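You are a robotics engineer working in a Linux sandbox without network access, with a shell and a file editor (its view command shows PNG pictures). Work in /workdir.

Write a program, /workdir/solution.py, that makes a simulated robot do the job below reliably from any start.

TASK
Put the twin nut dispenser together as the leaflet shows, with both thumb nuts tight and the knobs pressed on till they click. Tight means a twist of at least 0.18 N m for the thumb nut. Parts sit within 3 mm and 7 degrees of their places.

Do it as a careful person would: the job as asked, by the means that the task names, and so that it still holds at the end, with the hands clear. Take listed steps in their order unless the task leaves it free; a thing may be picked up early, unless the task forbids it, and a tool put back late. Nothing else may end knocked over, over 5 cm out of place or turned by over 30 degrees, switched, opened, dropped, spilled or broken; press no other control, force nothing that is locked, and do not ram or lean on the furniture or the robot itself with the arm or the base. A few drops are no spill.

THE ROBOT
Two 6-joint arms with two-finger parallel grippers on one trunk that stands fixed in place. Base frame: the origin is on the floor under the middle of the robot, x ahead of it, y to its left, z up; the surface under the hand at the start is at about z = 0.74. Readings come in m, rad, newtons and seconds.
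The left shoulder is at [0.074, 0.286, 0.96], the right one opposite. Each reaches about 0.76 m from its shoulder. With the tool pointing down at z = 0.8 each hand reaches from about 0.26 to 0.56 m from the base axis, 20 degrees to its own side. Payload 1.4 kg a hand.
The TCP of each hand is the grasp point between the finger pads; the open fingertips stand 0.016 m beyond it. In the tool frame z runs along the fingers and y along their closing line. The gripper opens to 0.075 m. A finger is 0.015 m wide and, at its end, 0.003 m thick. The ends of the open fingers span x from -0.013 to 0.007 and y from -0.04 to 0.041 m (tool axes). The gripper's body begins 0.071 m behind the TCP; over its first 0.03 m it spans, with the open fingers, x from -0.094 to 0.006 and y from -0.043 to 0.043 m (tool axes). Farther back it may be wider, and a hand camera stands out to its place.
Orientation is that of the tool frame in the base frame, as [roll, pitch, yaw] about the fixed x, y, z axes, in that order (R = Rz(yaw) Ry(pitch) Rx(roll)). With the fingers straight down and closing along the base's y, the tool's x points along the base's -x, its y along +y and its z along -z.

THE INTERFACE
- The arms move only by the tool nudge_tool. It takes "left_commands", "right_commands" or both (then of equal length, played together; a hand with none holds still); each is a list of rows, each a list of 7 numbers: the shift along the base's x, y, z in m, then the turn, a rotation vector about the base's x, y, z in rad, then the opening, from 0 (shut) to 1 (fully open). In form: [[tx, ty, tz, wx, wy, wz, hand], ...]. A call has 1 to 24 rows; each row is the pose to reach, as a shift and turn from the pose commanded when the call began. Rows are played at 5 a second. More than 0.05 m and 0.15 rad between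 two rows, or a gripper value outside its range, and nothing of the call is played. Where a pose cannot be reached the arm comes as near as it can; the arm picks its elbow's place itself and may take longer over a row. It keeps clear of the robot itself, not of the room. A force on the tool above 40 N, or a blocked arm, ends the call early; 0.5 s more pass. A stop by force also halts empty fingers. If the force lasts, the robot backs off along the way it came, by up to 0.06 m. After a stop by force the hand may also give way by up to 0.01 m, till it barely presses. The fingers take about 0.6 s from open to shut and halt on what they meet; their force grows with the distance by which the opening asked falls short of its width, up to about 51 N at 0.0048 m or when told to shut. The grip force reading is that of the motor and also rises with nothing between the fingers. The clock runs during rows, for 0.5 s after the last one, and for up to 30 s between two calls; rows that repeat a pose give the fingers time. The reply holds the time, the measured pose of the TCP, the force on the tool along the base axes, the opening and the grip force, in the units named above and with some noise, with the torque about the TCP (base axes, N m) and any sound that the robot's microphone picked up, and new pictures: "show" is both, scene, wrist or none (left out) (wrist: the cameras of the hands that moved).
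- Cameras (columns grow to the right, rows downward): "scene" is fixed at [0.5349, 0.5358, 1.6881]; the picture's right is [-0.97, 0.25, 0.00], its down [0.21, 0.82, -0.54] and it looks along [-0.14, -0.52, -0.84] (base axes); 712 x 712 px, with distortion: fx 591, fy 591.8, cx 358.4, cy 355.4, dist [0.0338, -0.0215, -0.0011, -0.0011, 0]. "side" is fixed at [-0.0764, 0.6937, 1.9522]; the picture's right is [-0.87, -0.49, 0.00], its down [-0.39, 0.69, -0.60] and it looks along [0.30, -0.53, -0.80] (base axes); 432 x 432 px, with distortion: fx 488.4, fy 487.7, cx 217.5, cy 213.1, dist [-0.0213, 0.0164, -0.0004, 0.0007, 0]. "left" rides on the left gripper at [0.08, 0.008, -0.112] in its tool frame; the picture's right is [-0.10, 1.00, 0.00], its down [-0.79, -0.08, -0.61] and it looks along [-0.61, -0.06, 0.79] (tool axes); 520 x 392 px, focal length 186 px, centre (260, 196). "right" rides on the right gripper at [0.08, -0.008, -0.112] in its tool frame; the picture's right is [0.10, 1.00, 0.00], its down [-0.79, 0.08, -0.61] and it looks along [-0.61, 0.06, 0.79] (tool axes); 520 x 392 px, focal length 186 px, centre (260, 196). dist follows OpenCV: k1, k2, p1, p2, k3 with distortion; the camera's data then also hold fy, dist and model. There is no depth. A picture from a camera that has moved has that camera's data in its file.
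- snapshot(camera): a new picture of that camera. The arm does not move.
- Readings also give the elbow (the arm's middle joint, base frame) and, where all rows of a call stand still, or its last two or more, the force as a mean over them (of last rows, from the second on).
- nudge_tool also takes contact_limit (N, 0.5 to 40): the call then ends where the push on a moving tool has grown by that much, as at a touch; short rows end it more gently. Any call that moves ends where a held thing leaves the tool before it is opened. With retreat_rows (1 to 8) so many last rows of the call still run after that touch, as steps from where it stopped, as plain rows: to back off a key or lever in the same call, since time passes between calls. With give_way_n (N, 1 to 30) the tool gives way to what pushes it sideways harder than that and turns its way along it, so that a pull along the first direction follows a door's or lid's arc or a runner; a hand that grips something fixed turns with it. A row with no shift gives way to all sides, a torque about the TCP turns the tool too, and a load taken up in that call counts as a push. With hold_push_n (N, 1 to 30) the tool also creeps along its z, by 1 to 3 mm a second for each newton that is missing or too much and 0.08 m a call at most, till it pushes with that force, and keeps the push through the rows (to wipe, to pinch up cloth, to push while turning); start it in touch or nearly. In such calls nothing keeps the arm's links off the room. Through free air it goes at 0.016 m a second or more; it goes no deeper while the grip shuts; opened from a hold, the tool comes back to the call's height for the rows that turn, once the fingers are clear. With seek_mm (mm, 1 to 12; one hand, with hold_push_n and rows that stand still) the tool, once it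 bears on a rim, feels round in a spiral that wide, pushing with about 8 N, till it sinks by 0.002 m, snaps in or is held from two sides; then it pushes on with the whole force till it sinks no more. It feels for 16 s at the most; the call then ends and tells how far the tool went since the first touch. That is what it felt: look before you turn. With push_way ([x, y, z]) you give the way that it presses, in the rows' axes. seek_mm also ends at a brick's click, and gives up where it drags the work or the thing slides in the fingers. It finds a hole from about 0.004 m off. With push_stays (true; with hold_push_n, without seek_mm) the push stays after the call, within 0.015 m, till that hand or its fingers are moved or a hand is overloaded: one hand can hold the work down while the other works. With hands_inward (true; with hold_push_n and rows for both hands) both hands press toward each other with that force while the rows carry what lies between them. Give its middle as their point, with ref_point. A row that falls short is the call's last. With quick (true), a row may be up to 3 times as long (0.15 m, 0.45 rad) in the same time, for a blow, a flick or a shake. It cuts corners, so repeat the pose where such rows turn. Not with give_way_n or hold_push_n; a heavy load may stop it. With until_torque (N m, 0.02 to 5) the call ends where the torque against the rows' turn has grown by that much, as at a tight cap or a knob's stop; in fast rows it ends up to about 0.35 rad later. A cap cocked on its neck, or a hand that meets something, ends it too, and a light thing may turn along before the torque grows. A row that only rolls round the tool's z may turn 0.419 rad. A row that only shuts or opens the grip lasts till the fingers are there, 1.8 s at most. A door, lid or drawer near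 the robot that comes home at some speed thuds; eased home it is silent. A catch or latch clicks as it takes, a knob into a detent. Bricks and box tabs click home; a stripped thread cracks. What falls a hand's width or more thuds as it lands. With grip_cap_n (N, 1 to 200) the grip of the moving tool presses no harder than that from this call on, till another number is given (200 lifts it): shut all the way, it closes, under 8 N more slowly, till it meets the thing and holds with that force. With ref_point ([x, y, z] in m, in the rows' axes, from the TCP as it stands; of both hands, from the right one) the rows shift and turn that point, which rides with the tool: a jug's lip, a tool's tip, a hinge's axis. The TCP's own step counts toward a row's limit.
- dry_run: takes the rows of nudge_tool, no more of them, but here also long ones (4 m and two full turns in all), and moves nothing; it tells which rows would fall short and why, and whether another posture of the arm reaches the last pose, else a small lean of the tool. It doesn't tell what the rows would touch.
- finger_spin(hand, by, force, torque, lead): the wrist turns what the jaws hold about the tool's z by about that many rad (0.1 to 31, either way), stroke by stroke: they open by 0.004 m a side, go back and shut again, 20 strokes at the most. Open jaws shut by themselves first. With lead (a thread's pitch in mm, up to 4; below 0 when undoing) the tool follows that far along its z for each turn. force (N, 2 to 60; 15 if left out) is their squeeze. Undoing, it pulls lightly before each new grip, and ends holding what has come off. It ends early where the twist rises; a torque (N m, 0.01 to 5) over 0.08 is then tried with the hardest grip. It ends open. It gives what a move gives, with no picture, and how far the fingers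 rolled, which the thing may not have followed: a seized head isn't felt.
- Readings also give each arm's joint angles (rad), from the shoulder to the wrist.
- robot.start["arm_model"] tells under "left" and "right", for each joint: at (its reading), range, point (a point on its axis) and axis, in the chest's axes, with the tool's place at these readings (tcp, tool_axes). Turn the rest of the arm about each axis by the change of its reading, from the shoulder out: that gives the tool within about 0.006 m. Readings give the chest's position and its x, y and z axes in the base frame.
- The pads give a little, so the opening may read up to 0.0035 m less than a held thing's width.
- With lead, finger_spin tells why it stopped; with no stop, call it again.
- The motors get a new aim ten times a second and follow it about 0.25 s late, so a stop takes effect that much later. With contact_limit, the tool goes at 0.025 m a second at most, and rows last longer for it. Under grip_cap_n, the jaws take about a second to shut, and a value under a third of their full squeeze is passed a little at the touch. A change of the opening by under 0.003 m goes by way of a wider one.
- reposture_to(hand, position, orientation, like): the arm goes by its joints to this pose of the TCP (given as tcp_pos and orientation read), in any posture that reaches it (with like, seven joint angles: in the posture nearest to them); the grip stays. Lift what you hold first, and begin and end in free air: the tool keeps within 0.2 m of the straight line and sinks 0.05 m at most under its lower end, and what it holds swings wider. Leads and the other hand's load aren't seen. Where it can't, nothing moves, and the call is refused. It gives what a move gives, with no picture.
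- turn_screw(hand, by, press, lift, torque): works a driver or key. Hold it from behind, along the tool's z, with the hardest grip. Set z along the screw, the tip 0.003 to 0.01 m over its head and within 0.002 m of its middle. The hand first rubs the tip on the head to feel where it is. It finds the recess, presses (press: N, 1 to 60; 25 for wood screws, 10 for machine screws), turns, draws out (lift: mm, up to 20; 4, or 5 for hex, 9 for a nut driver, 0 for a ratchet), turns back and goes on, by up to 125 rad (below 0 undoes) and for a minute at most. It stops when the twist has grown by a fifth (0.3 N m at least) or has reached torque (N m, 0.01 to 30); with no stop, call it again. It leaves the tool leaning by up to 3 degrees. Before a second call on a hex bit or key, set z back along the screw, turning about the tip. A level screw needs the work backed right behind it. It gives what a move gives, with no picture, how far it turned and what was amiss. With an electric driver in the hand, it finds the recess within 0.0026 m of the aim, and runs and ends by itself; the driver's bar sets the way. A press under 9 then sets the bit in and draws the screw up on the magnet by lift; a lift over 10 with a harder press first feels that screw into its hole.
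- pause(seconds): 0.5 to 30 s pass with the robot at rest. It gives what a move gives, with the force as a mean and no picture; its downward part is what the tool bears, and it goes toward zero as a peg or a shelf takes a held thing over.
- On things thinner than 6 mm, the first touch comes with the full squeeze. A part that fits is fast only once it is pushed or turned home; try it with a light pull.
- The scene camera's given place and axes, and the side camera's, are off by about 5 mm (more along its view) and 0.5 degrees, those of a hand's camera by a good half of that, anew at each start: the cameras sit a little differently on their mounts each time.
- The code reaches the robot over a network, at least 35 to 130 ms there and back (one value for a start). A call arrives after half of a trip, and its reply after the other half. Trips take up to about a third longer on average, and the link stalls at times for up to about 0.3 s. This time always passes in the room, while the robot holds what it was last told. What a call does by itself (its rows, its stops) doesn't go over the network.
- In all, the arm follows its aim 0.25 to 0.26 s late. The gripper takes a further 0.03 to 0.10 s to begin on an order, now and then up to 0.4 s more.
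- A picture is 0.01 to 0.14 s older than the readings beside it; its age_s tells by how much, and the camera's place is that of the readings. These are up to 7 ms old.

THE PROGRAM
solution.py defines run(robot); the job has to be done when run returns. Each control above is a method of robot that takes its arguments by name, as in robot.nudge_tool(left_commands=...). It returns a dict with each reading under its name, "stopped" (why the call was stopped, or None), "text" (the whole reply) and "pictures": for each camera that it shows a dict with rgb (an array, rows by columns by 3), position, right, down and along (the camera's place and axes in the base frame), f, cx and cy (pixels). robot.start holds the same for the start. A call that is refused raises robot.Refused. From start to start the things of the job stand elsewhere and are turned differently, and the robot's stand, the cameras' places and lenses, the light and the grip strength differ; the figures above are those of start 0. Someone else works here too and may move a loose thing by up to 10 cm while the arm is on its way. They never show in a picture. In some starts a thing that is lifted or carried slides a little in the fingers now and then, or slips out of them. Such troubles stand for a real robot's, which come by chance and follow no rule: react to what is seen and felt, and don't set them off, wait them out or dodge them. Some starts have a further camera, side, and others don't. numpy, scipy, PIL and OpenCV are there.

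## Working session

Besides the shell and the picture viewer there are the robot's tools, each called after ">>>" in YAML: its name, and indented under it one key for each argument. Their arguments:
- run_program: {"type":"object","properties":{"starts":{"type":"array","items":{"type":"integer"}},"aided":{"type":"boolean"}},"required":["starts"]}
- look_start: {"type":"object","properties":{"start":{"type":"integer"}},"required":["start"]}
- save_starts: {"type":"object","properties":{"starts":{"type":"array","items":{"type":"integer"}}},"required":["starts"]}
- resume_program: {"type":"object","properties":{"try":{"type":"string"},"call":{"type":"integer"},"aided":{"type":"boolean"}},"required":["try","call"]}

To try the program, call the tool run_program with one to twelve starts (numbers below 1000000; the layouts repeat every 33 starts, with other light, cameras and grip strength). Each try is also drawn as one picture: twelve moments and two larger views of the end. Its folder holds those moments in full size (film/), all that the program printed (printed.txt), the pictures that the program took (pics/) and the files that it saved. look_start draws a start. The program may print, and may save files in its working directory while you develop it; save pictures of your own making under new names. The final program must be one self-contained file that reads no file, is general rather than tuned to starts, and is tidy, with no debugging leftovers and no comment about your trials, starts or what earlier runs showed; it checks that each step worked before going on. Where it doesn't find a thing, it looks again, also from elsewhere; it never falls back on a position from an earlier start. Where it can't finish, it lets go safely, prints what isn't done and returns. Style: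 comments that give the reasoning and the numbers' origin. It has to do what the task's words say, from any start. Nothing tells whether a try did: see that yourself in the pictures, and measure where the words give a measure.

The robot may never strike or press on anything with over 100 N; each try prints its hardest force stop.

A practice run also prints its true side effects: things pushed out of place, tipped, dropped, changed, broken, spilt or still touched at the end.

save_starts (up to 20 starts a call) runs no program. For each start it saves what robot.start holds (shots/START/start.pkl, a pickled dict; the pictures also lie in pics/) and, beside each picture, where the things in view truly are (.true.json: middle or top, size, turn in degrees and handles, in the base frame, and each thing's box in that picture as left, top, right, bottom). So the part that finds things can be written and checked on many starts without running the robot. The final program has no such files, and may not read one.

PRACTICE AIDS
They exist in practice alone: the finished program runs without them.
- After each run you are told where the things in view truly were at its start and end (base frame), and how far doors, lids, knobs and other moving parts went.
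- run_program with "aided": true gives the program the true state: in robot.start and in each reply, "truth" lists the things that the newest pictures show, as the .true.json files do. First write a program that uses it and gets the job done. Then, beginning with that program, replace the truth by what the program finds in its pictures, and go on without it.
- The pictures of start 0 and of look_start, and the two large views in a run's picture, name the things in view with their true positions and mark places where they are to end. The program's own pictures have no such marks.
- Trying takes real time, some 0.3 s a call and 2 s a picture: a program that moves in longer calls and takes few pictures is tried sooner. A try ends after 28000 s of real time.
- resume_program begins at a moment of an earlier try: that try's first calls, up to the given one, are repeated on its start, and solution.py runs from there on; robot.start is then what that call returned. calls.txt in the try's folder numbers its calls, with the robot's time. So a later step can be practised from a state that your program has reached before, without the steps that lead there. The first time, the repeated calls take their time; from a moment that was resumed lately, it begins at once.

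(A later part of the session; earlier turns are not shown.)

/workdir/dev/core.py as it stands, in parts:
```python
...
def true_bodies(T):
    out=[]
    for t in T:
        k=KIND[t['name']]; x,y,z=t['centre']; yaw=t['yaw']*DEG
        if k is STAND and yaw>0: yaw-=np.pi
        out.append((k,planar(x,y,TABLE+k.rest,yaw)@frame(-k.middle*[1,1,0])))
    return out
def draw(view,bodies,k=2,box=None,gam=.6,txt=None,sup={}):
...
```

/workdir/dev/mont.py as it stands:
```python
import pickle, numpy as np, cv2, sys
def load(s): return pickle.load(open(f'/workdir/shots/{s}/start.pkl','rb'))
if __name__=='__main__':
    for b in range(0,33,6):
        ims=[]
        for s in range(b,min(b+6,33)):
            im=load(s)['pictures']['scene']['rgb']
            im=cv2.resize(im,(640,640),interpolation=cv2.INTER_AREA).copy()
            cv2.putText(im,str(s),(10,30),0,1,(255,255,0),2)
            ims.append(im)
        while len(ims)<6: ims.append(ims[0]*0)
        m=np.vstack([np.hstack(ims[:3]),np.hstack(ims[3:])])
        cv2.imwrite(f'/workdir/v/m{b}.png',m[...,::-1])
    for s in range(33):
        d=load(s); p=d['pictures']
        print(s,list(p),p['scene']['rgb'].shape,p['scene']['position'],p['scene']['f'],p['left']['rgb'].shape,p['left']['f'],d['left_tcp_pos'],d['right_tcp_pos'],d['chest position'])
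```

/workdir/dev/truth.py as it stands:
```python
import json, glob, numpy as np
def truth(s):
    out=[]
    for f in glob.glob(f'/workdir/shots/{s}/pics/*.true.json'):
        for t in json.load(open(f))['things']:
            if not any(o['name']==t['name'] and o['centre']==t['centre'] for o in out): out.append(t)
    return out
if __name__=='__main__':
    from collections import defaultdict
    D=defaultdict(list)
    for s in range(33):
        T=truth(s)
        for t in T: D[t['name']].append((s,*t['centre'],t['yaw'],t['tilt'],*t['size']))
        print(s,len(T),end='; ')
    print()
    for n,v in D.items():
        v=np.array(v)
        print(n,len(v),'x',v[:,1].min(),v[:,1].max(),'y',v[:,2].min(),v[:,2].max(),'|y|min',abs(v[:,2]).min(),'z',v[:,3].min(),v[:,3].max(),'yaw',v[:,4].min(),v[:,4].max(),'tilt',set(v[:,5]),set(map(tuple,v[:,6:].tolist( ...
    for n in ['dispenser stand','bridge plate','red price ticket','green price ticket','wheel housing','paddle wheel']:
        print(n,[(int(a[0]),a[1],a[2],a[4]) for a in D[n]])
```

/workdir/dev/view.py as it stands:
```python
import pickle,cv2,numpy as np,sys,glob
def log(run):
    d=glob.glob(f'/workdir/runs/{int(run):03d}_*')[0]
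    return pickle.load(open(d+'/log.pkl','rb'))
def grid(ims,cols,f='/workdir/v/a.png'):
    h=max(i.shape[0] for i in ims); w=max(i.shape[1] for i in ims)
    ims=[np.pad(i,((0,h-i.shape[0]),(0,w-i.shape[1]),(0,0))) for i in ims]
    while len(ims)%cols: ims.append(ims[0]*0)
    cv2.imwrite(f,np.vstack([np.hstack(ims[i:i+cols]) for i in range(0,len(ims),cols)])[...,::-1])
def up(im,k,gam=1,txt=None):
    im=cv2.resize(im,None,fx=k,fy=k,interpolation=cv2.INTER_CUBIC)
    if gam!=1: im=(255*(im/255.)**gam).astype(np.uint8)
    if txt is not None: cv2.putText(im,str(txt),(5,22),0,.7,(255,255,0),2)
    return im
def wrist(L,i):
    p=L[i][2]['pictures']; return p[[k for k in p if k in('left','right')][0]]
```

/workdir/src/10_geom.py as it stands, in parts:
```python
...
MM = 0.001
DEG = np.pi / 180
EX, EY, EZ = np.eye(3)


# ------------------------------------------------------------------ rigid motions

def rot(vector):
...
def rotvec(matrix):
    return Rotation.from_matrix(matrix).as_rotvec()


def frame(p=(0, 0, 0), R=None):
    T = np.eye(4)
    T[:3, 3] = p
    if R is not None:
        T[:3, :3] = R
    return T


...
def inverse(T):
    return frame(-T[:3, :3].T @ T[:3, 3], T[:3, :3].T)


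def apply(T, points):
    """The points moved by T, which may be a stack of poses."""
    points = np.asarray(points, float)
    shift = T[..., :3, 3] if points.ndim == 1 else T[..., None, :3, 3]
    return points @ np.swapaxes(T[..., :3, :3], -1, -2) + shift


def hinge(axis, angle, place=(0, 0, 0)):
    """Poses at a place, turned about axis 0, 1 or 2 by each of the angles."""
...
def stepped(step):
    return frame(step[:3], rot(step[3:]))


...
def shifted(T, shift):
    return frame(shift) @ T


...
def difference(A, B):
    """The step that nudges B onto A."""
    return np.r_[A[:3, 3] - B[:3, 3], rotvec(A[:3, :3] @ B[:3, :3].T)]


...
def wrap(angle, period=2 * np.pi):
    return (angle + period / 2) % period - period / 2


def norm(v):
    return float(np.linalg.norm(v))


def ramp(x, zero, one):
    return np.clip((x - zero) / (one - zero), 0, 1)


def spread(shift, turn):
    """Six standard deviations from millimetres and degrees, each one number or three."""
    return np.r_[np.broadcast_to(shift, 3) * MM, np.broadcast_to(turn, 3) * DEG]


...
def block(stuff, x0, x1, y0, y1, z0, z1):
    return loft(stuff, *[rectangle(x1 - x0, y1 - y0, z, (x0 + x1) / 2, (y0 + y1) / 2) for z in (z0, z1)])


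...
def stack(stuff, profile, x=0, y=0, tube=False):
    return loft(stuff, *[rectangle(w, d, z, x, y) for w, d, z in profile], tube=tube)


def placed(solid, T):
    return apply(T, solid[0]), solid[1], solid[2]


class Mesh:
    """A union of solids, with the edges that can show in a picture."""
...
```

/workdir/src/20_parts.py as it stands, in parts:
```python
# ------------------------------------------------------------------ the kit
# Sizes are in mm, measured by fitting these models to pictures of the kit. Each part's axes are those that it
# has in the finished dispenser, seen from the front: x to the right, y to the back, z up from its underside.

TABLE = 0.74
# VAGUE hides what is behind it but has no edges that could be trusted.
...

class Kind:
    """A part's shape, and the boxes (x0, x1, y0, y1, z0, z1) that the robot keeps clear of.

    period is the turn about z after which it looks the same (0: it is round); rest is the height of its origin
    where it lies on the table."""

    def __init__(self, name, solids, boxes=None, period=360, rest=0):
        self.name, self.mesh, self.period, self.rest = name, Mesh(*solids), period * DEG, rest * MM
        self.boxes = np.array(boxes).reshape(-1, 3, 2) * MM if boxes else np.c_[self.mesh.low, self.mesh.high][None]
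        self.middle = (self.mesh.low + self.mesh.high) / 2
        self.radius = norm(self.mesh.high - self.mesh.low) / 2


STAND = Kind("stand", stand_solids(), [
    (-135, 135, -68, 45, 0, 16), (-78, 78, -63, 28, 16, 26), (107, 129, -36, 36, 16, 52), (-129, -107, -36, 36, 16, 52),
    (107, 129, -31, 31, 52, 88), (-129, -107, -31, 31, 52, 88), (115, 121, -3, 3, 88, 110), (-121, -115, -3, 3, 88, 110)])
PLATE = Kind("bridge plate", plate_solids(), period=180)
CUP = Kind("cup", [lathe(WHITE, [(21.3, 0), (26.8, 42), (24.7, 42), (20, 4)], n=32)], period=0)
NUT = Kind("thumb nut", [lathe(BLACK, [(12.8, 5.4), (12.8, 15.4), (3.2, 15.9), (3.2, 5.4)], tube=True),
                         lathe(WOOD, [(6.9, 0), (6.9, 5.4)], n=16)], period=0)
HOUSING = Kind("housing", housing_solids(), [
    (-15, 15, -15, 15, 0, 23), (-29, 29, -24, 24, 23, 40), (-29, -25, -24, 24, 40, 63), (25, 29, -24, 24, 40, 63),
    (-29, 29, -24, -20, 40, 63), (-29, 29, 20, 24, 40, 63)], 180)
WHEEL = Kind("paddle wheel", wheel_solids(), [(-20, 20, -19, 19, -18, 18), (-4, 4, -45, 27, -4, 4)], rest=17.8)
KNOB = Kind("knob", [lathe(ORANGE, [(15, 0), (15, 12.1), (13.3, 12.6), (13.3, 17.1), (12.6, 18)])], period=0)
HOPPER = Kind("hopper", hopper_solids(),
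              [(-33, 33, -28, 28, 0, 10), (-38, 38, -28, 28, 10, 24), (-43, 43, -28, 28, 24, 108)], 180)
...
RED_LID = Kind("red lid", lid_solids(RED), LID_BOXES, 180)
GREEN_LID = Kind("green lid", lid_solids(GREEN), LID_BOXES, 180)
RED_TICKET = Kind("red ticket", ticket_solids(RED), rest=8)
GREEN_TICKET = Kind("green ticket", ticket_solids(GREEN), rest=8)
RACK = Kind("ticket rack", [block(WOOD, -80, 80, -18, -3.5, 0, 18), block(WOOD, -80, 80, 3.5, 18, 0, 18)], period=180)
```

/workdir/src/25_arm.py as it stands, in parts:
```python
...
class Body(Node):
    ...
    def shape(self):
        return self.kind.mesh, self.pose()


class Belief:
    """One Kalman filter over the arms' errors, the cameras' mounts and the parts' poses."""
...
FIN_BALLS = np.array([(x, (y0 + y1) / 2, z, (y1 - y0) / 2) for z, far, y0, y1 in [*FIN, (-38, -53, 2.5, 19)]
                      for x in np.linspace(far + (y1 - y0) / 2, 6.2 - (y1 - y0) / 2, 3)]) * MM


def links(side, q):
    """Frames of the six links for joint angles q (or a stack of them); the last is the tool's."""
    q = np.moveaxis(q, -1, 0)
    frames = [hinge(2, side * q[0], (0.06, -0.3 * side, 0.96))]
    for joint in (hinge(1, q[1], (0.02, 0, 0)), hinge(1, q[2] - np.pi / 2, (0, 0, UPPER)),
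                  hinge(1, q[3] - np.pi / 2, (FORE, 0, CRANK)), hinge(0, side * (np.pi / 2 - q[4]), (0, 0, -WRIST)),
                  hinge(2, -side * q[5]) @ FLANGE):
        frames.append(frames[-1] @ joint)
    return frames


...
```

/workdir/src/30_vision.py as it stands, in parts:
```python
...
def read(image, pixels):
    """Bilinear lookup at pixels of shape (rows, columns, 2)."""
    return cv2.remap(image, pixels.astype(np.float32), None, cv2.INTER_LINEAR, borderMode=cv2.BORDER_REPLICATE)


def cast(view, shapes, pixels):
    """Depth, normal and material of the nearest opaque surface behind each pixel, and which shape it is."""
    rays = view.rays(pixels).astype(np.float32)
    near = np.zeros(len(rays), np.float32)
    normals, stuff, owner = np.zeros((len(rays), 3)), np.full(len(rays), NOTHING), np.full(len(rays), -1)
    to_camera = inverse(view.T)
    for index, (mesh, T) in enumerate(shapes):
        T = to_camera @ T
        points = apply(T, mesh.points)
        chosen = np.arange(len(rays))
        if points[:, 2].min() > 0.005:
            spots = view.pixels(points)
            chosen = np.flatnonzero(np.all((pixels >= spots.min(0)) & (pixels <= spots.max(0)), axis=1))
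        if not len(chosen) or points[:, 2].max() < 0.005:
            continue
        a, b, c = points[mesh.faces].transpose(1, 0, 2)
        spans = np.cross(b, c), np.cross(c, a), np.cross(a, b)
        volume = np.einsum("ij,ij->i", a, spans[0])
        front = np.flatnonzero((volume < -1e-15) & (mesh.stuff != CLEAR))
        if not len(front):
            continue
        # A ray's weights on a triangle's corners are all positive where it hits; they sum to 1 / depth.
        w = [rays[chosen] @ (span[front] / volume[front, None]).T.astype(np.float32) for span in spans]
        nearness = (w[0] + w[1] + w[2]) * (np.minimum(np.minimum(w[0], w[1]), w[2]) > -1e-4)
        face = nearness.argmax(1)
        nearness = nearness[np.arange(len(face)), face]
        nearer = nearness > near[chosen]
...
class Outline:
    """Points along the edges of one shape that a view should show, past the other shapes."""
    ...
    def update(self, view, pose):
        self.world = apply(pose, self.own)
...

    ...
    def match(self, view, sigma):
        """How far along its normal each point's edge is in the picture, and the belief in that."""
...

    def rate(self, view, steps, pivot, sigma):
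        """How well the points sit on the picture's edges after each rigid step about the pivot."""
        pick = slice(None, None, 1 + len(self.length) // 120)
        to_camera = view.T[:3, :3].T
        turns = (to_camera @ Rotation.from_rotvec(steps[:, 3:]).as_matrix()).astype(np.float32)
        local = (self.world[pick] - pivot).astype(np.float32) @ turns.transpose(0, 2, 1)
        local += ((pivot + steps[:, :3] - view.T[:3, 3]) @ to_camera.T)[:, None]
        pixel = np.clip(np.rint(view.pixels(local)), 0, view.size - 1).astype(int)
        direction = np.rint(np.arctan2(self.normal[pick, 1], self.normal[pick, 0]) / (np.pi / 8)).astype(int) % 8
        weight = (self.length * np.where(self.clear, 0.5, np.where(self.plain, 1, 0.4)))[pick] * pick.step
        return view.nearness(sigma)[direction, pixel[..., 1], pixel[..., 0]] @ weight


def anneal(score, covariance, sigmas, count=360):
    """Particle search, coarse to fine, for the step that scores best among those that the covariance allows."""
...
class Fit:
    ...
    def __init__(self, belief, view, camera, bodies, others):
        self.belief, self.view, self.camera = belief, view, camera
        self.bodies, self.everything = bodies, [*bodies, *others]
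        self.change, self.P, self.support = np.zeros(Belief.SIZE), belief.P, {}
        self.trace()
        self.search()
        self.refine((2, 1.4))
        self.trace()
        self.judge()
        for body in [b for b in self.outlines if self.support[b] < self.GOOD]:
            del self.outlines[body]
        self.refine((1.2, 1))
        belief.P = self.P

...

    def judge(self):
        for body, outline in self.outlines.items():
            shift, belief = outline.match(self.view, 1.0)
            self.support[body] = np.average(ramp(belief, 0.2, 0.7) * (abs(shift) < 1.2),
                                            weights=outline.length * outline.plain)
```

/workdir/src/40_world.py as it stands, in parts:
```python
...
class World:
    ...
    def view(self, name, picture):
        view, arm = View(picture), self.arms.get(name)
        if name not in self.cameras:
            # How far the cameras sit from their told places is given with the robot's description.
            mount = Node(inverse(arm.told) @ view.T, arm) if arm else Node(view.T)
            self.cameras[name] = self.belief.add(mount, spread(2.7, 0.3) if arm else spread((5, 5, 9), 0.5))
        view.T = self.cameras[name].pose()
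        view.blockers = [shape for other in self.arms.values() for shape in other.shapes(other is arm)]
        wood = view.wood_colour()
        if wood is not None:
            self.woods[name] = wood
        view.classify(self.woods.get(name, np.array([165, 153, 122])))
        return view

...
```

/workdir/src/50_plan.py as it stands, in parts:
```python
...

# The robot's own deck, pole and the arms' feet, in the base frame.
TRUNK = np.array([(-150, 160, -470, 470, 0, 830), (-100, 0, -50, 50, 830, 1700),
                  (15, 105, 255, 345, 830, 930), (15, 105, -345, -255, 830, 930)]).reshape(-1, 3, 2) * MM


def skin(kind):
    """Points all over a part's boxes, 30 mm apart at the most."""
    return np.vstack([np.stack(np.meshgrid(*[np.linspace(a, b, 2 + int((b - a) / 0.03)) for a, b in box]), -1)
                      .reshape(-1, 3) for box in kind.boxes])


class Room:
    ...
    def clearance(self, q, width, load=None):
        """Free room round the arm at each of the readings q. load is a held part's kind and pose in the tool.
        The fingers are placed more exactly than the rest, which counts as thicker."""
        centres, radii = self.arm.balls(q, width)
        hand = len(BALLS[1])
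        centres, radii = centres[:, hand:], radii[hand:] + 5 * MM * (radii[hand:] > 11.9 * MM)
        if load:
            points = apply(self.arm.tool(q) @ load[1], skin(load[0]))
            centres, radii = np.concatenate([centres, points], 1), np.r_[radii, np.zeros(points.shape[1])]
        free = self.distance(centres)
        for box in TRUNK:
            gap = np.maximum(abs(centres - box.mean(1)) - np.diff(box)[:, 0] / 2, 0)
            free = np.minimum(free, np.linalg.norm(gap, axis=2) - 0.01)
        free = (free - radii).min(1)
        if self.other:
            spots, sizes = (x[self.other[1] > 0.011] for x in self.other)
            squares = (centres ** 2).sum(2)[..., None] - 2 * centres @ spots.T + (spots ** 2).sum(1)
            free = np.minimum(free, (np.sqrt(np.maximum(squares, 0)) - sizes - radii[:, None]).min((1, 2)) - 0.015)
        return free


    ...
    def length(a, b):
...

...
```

View /workdir/v/a.png

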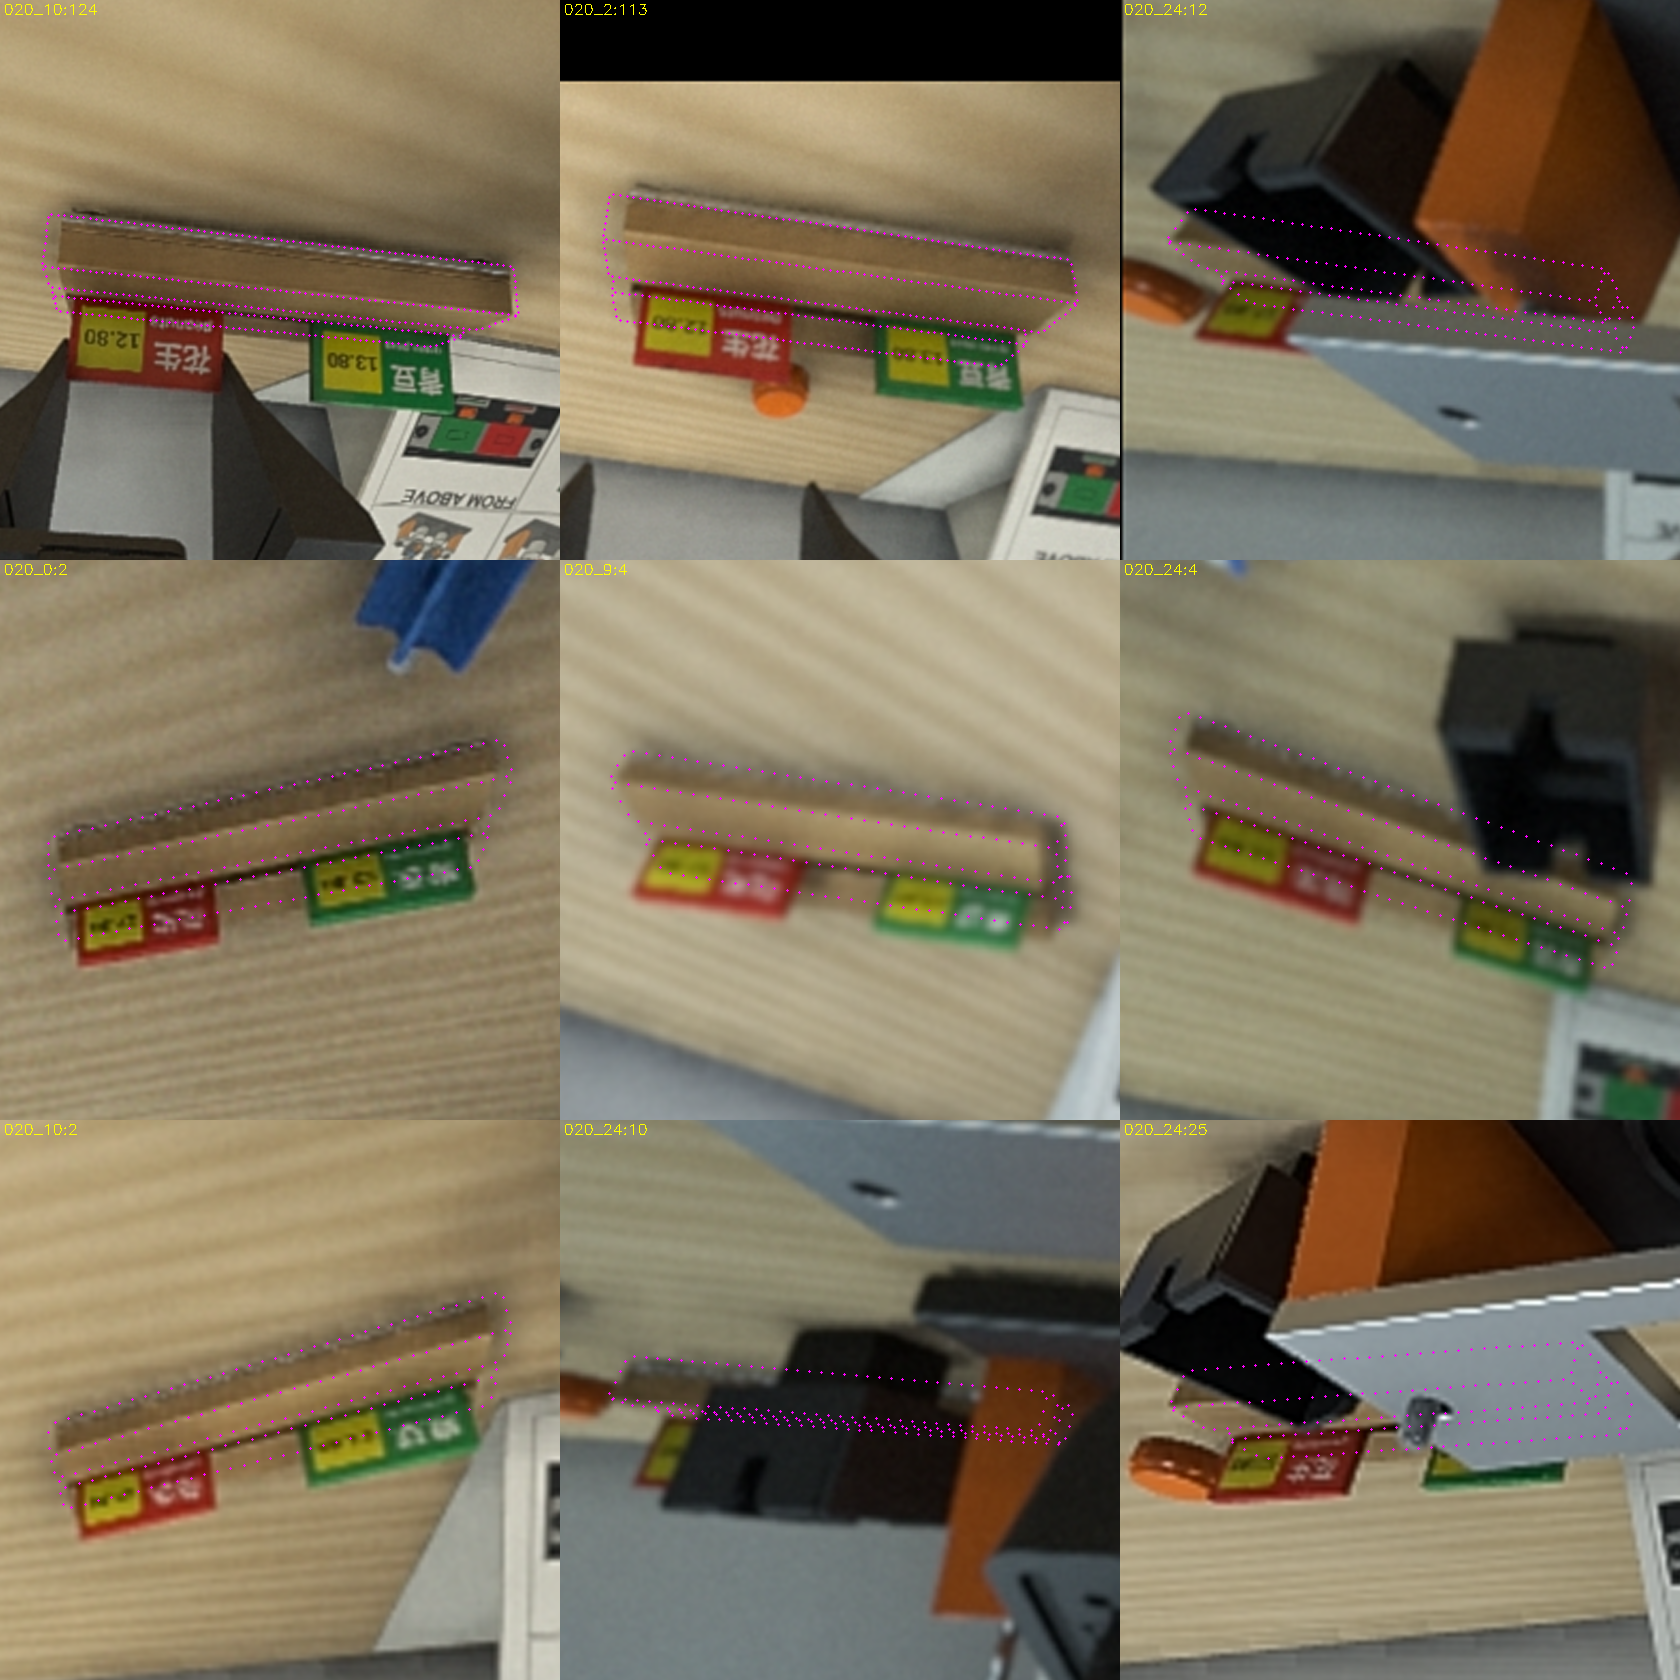

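```bash
cd /workdir; python - <<'EOF'
s=open('src/20_parts.py').read()
a=s.index('class Kind:'); b=s.index('STAND = Kind')
s=s[:a]+'''def leaflet_solids():
    """An A3 sheet that leans back by 30 degrees, and the foot that it stands on."""
    yield placed(block(WHITE, -210, 210, 0, 3, 0, 298), hinge(0, -30 * DEG, (0, 0, 2)))
    yield block(VAGUE, -210, 210, 10, 190, 0, 3)
    yield stack(VAGUE, [(300, 170, 3), (300, 10, 200)], 0, 125)


class Kind:
    """A part's shape, and the boxes (x0, x1, y0, y1, z0, z1) that the robot keeps clear of.

    period is the turn about z after which it looks the same (0: it is round); rest is the height of its origin
    where it is laid out."""

    def __init__(self, name, solids, boxes=None, period=360, rest=0):
        self.name, self.mesh, self.period, self.rest = name, Mesh(*solids), period * DEG, rest * MM
        self.boxes = np.array(boxes).reshape(-1, 3, 2) * MM if boxes else np.c_[self.mesh.low, self.mesh.high][None]
        self.middle = (self.mesh.low + self.mesh.high) / 2
        self.radius = norm(self.mesh.high - self.mesh.low) / 2


'''+s[b:]
a=s.index('RACK = Kind')
s=s[:a]+'''RACK = Kind("ticket rack", [block(WOOD, -77, 77, -18, -3, 0, 18), block(WOOD, -77, 77, 3, 18, 0, 18)], period=180)
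LEAFLET = Kind("leaflet", leaflet_solids(), [(-210, 210, 0.577 * z, 190, z, z + 26) for z in range(0, 260, 26)])
'''
open('src/20_parts.py','w').write(s)

s=open('src/10_geom.py').read()
s=s.rstrip('\n')+'''

    def specks(self, count):
        """Points spread as evenly as can be over the surface, and their materials."""
        random = np.random.default_rng(0)
        corners = self.points[self.faces]
        area = np.linalg.norm(np.cross(corners[:, 1] - corners[:, 0], corners[:, 2] - corners[:, 0]), axis=1)
        area *= self.stuff != VAGUE
        faces = random.choice(len(area), 30 * count, p=area / area.sum())
        points = np.einsum("ij,ijk->ik", random.dirichlet((1, 1, 1), len(faces)), corners[faces])
        chosen, apart = [], np.linalg.norm(points - points.mean(0), axis=1) + 1
        for _ in range(count):
            chosen.append(apart.argmax())
            apart = np.minimum(apart, np.linalg.norm(points - points[chosen[-1]], axis=1))
        return points[chosen], self.stuff[faces[chosen]]
'''
s=s.replace('''EX, EY, EZ = np.eye(3)
''','''EX, EY, EZ = np.eye(3)
TABLE = 0.74
# Materials. VAGUE hides what is behind it but has no edges that could be trusted.
NOTHING, VAGUE, BLACK, ORANGE, METAL, WHITE, BLUE, RED, GREEN, CLEAR, WOOD, YELLOW = range(12)
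''')
open('src/10_geom.py','w').write(s)
s=open('src/20_parts.py').read()
a=s.index('TABLE = 0.74'); b=s.index('ALONG_Y')
s=s[:a]+s[b:]
s=s.replace('''        self.radius = norm(self.mesh.high - self.mesh.low) / 2
''','''        self.radius = norm(self.mesh.high - self.mesh.low) / 2
        self.specks, self.speck_stuff = self.mesh.specks(48)
''')
open('src/20_parts.py','w').write(s)

s=open('src/30_vision.py').read()
s=s.replace('''def cast(view, shapes, pixels):
    """Depth, normal and material of the nearest opaque surface behind each pixel, and which shape it is."""''','''def cast(view, shapes, pixels, through=CLEAR):
    """Depth, normal and material of the nearest surface behind each pixel, and which shape it is."""''')
s=s.replace("(mesh.stuff != CLEAR))","(mesh.stuff != through))")
s=s.replace('''    def judge(self):
        for body, outline in self.outlines.items():
            shift, belief = outline.match(self.view, 1.0)
            self.support[body] = np.average(ramp(belief, 0.2, 0.7) * (abs(shift) < 1.2),
                                            weights=outline.length * outline.plain)
''','')
s=s.replace('''        self.judge()
''','''        self.support = {body: outline.support(view) for body, outline in self.outlines.items()}
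''')
s=s.replace('''    def rate(self, view, steps''','''    def support(self, view):
        """The share of the outline that the picture shows."""
        shift, belief = self.match(view, 1.0)
        return np.average(ramp(belief, 0.2, 0.7) * (abs(shift) < 1.2), weights=self.length * self.plain)

    def rate(self, view, steps''')
s=s.replace("self.change, self.P, self.support = np.zeros(Belief.SIZE), belief.P, {}","self.change, self.P = np.zeros(Belief.SIZE), belief.P")
open('src/30_vision.py','w').write(s.rstrip('\n')+'\n')

s=open('src/25_arm.py').read()
s=s.replace('''def links(side, q):''','''# The robot's own deck, pole and the arms' feet, in the base frame.
TRUNK = np.array([(-150, 160, -470, 470, 0, 830), (-100, 0, -50, 50, 830, 1700),
                  (15, 105, 255, 345, 830, 930), (15, 105, -345, -255, 830, 930)])
TRUNK_SHAPE = Mesh(*[block(VAGUE, *box) for box in TRUNK]), np.eye(4)


def links(side, q):''').replace('''np.linspace(far + (y1 - y0) / 2, 6.2 - (y1 - y0) / 2, 3)]) * MM


#''','''np.linspace(far + (y1 - y0) / 2, 6.2 - (y1 - y0) / 2, 3)]) * MM
#''')
open('src/25_arm.py','w').write(s)
s=open('src/50_plan.py').read()
a=s.index("# The robot's own deck"); b=s.index('def skin')
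s=s[:a]+s[b:]
s=s.replace("for box in TRUNK:","for box in TRUNK.reshape(-1, 3, 2) * MM:")
open('src/50_plan.py','w').write(s)
s=open('src/40_world.py').read()
s=s.replace("view.blockers = [shape for","view.blockers = [TRUNK_SHAPE] + [shape for")
open('src/40_world.py','w').write(s)
EOF
cat > src/35_search.py <<'EOF'


# ------------------------------------------------------------------ finding parts

def colours(view, kind, pose, others):
    """The share of a part's visible surface that has its colour in the picture, and the share that is visible."""
    local = apply(inverse(view.T) @ pose, kind.specks + 0.08 * (kind.middle - kind.specks))
    pixels = view.pixels(local)
    pixels = pixels[view.inside(pixels) & (local[:, 2] > 0.01)]
    _, _, stuff, owner = cast(view, [(kind.mesh, pose), *others, *view.blockers], pixels)
    if CLEAR in kind.speck_stuff:
        stuff[owner < 0], owner[owner < 0] = CLEAR, 0
    shown = (owner == 0) & (stuff != VAGUE)
    looks = [view.looks[s][v, u] for s, (u, v) in zip(stuff[shown], np.rint(pixels[shown]).astype(int))]
    return np.mean(looks) if looks else 0, shown.sum() / len(local)


def apron(kind, rest):
    """Points of the table just round a part that lies so, and the outward direction at each."""
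    points = apply(rest, kind.mesh.points)
    ways = apply(hinge(2, np.arange(12) * 30 * DEG), EX)
    foot = cv2.convexHull((points[:, :2] / MM).astype(np.float32))[:, 0] * MM
    foot = np.vstack([np.linspace(a, b, 12) for a, b in zip(foot, np.roll(foot, -1, 0))])
    low, high = foot.min(0), foot.max(0)
    wanted = (low + high) / 2 + ways[:, :2] * (high - low) * 0.6
    nearest = foot[np.linalg.norm(wanted[:, None] - foot, axis=2).argmin(1)]
    out = (wanted - nearest) / (np.linalg.norm(wanted - nearest, axis=1, keepdims=True) + 1e-9)
    return np.c_[nearest + 0.009 * out, np.zeros(12)], np.c_[out, np.zeros(12)]


class Search:
    """Looks for a part in what the known shapes leave of a view: first by colours, all over the table,
    then by edges at the likeliest places."""

    HIDDEN = 0.35

    def __init__(self, view, known):
        self.view, self.known = view, []
        self.looks = np.zeros((YELLOW + 1, *view.size[::-1]), np.float16)
        for stuff, look in view.looks.items():
            self.looks[stuff] = look
        self.explain(view.blockers)
        self.explain(known)

    def explain(self, shapes):
        view = self.view
        self.known += [shape for shape in shapes if not any(shape is blocker for blocker in view.blockers)]
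        grid = np.mgrid[1:view.size[1]:3, 1:view.size[0]:3]
        pixels = grid[::-1].reshape(2, -1).T
        stuff = np.concatenate([cast(view, shapes, part, None)[2] for part in np.array_split(pixels, 8)])
        for mask, layers in ((stuff != NOTHING) & (stuff != CLEAR), self.looks), (stuff == CLEAR, [
                self.looks[s] for s in (WHITE, METAL, CLEAR, WOOD)]):
            mask = np.kron(mask.reshape(grid.shape[1:]), np.ones((3, 3), np.uint8))
            mask = cv2.dilate(np.pad(mask, (0, 2))[:view.size[1], :view.size[0]], np.ones((3, 3))) > 0
            for layer in layers:
                layer[mask] = self.HIDDEN

    def look(self, points, stuff):
        local = apply(inverse(self.view.T), points).astype(np.float32)
        pixels = np.rint(self.view.pixels(local))
        inside = self.view.inside(pixels, 0) & (local[..., 2] > 0.01)
        u, v = np.moveaxis(np.where(inside[..., None], pixels, 0).astype(int), -1, 0)
        return np.where(inside, self.looks[stuff, v, u], self.HIDDEN)

    def guesses(self, kind, rest, region, yaws):
        """Poses on the table that put the part on its colours and wood before it, with their scores."""
        step = max(0.004, kind.radius / 22)
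        cells = np.mgrid[region[0]:region[1]:step, region[2]:region[3]:step, TABLE:1].reshape(3, -1).T
        rest = shifted(rest, -apply(rest, kind.specks).mean(0) * (1, 1, 0))
        specks, (table, outward) = apply(rest, kind.specks), apron(kind, rest)
        core = np.argsort(np.hypot(specks[:, 0], specks[:, 1]))[:6]
        fits = self.look(cells[:, None] + specks[core] * (0.5, 0.5, 1), kind.speck_stuff[core]).mean(1)
        cells = cells[fits > self.HIDDEN + 0.01]
        found = []
        for turn in hinge(2, yaws) if len(cells) else ():
            near = cells[self.look(cells[:, None] + apply(turn, specks[:8]), kind.speck_stuff[:8]).mean(1) > 0.25]
            round_it = near[:, None] + apply(turn, table)
            facing = ((self.view.T[:3, 3] - round_it) * apply(turn, outward)).sum(2) > -0.02
            score = (0.65 * self.look(near[:, None] + apply(turn, specks), kind.speck_stuff).mean(1)
                     + 0.35 * (self.look(round_it, WOOD) * facing).sum(1) / np.maximum(facing.sum(1), 1))
            for _ in range(4):
                if len(score) and score.max() > 0.42:
                    found.append((score.max(), shifted(turn @ rest, near[score.argmax()])))
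                    score[np.linalg.norm(near - near[score.argmax()], axis=1) < 0.6 * kind.radius] = 0
        return found

    def check(self, kind, pose):
        """Moves a guess onto the picture's edges. Gives how well it fits there, from 0 to 1, and that pose."""
        view = self.view
        sd = spread((4, 4, 0), (0, 0, 8 if kind.period or pose[2, 2] < 0.9 else 0)) * (1 + 4 * kind.radius * np.r_[1, 1, 0, 0, 0, 0])
        for sigmas in (4, 2.5), (1.5,):
            outline, pivot = Outline(view, kind.mesh, pose, self.known), apply(pose, kind.middle)
            if outline.length[outline.plain].sum() < 20:
                return 0, pose
            step = anneal(lambda s, sigma: outline.rate(view, s, pivot, sigma), np.diag(sd ** 2), sigmas, 96)
            pose, sd = frame(pivot) @ stepped(step) @ shifted(pose, -pivot), sd / 2
        outline.update(view, pose)
        colour, visible = colours(view, kind, pose, self.known)
        return outline.support(view) * ramp(colour, 0.1, 0.6) * ramp(visible, 0.1, 0.6), pose

    def find(self, kind, region, rests=None, yaws=None, most=8):
        """The likeliest poses of a part, best first, each with how well it fits."""
        guesses = []
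        for rest in rests or [frame(kind.rest * EZ)]:
            period = kind.period if abs(rest[2, 2]) > 0.9 else 2 * np.pi
            step = min(15 * DEG, 0.02 / kind.radius)
            guesses += self.guesses(kind, rest, region, np.arange(0, period or step, step) if yaws is None else yaws)
        tried, found = [], []
        for score, pose in sorted(guesses, key=lambda guess: -guess[0]):
            specks = apply(pose, kind.specks[:12])
            if len(tried) < most and all(np.linalg.norm(specks[:, None] - other, axis=2).min(1).max() > 0.25 * kind.radius
                                         or norm(specks.mean(0) - other[:12].mean(0)) > 0.5 * kind.radius for other in tried):
                tried.append(apply(pose, kind.specks))
                quality, pose = self.check(kind, pose)
                found.append((quality * ramp(score, 0.2, 0.8), pose, score))
        return sorted(found, key=lambda entry: -entry[0])
EOF
cd dev; cat > t_find.py <<'EOF'
from core import *
ORDER=[(LEAFLET,1),(STAND,1),(PLATE,1),(RED_LID,1),(GREEN_LID,1),(HOUSING,2),(WHEEL,2),(HOPPER,2),(CUP,2),(KNOB,2),(NUT,2),(RED_TICKET,1),(GREEN_TICKET,1)]
ims=[]
for st in map(int,sys.argv[2:]):
    d=load(st); w=World(d); t0=time.time(); cam=sys.argv[1]
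    if cam not in d['pictures']: continue
    v=w.view(cam,d['pictures'][cam]); S=Search(v,[]); TB=true_bodies(truth(st)); out=[]; region=(.17,.9,-.9,.9); B=[];sup={}
    for k,n in ORDER:
        for i in range(n):
            yaws=np.array([-90*DEG]) if k is LEAFLET else np.arange(-130,-49,7)*DEG if k in(STAND,RED_TICKET,GREEN_TICKET) else None
            f=S.find(k,region,yaws=yaws)
            if not f: out.append(k.name[:3]+':none'); continue
            q,T,sc=f[0]; e=[difference(T,U) for kk,U in TB if kk is k]; e=min(e,key=lambda x:norm(x[:3])) if e else np.ones(6)
            ok=norm(e[:3])<.035; ye=abs(wrap(rotvec(T[:3,:3])[2]-(rotvec(T[:3,:3])[2]-e[5]),k.period))/DEG if k.period else 0
            out.append('%s%s:%d'%('' if ok else '?',k.name[:3],q*100)+('(y%d)'%ye if ok and ye>8 else ''))
            if q>.2:
                S.explain([(k.mesh,T)]); B.append(Body(k,T)); sup[B[-1]]=q
            else: break
    print(st,'%.1fs'%(time.time()-t0),*out,flush=True); ims.append(draw(v,B,1.2,txt=st,sup=sup,gam=.8))
grid(ims[:4],2)
EOF
python t_find.py scene 0 1 2 3
```

```text
0 4.5s ?lea:74 sta:63 bri:85 red:100 gre:97 hou:96 hou:48 pad:100 pad:89 hop:91 hop:82 cup:99 ?cup:24 ?kno:100 kno:81 thu:94 ?thu:73 red:48 ?gre:63
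1 5.1s ?lea:48 sta:95 bri:87 red:100 gre:28 hou:98 ?hou:36 pad:92 pad:none hop:84 hop:84 cup:93 ?cup:13 kno:100 ?kno:100 thu:100 ?thu:51 red:40 ?gre:2
2 9.2s ?lea:87 sta:81 ?bri:58 red:92 ?gre:62 hou:100 hou:99 pad:98 pad:none ?hop:23 ?hop:23 cup:100 ?cup:32 ?kno:92 ?kno:33 ?thu:77 ?thu:27 red:71 gre:48
3 7.7s ?lea:69 sta:83 ?bri:64 red:100 gre:95 hou:100 hou:83 pad:98 pad:95 hop:86 ?hop:31 ?cup:21 ?cup:15 ?kno:100 kno:100 thu:99 ?thu:62 red:78 gre:69
```

View /workdir/v/a.png

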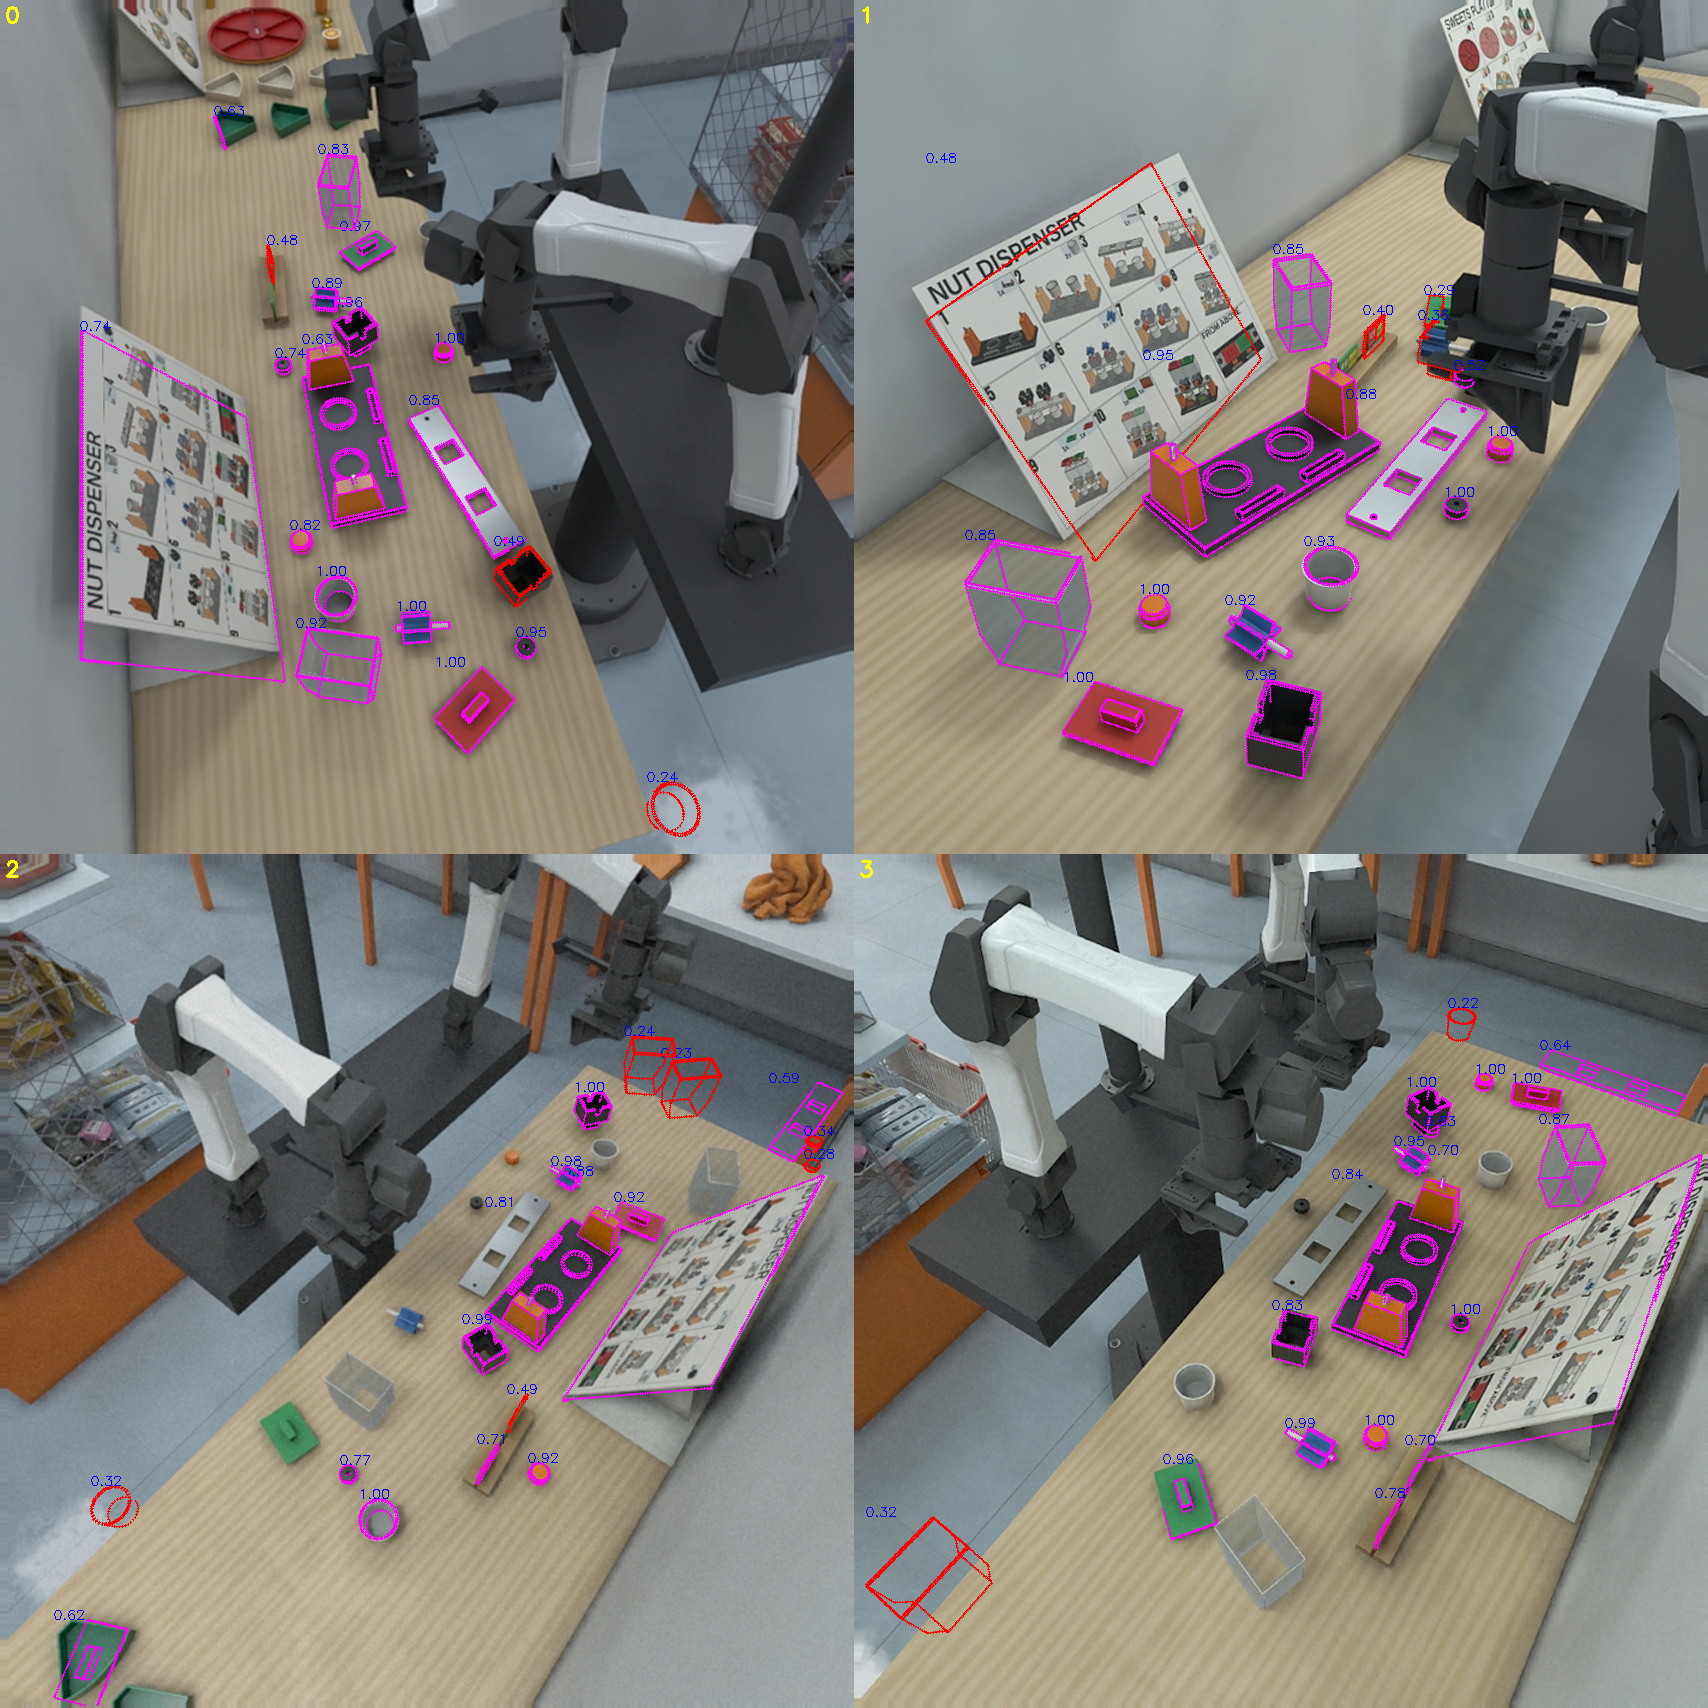

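```bash
cd /workdir/dev; cat > t_cls.py <<'EOF'
from core import *
COL={RED:(255,0,0),ORANGE:(255,140,0),GREEN:(0,200,0),BLUE:(0,0,255),YELLOW:(255,255,0),BLACK:(60,0,60),WHITE:(255,255,255),WOOD:(130,100,50)}
def cls(v): return np.clip(sum(v.looks[k][...,None]*np.array(c) for k,c in COL.items()),0,255).astype(np.uint8)
if __name__=='__main__':
    ims=[]
    for st in map(int,sys.argv[1:]):
        d=load(st); w=World(d); v=w.view('scene',d['pictures']['scene']); print(st,w.woods)
        ims+=[cv2.resize(cls(v),(600,600),interpolation=cv2.INTER_AREA)]
    grid(ims,3)
EOF
python t_cls.py 2 3 5 9 10 16
```

```text
2 {'scene': array([159., 145., 116.])}
3 {'scene': array([150., 138., 104.])}
5 {'scene': array([134., 132., 111.])}
9 {'scene': array([144., 139., 120.])}
10 {'scene': array([143., 119.,  87.])}
16 {'scene': array([170., 159., 120.])}
```

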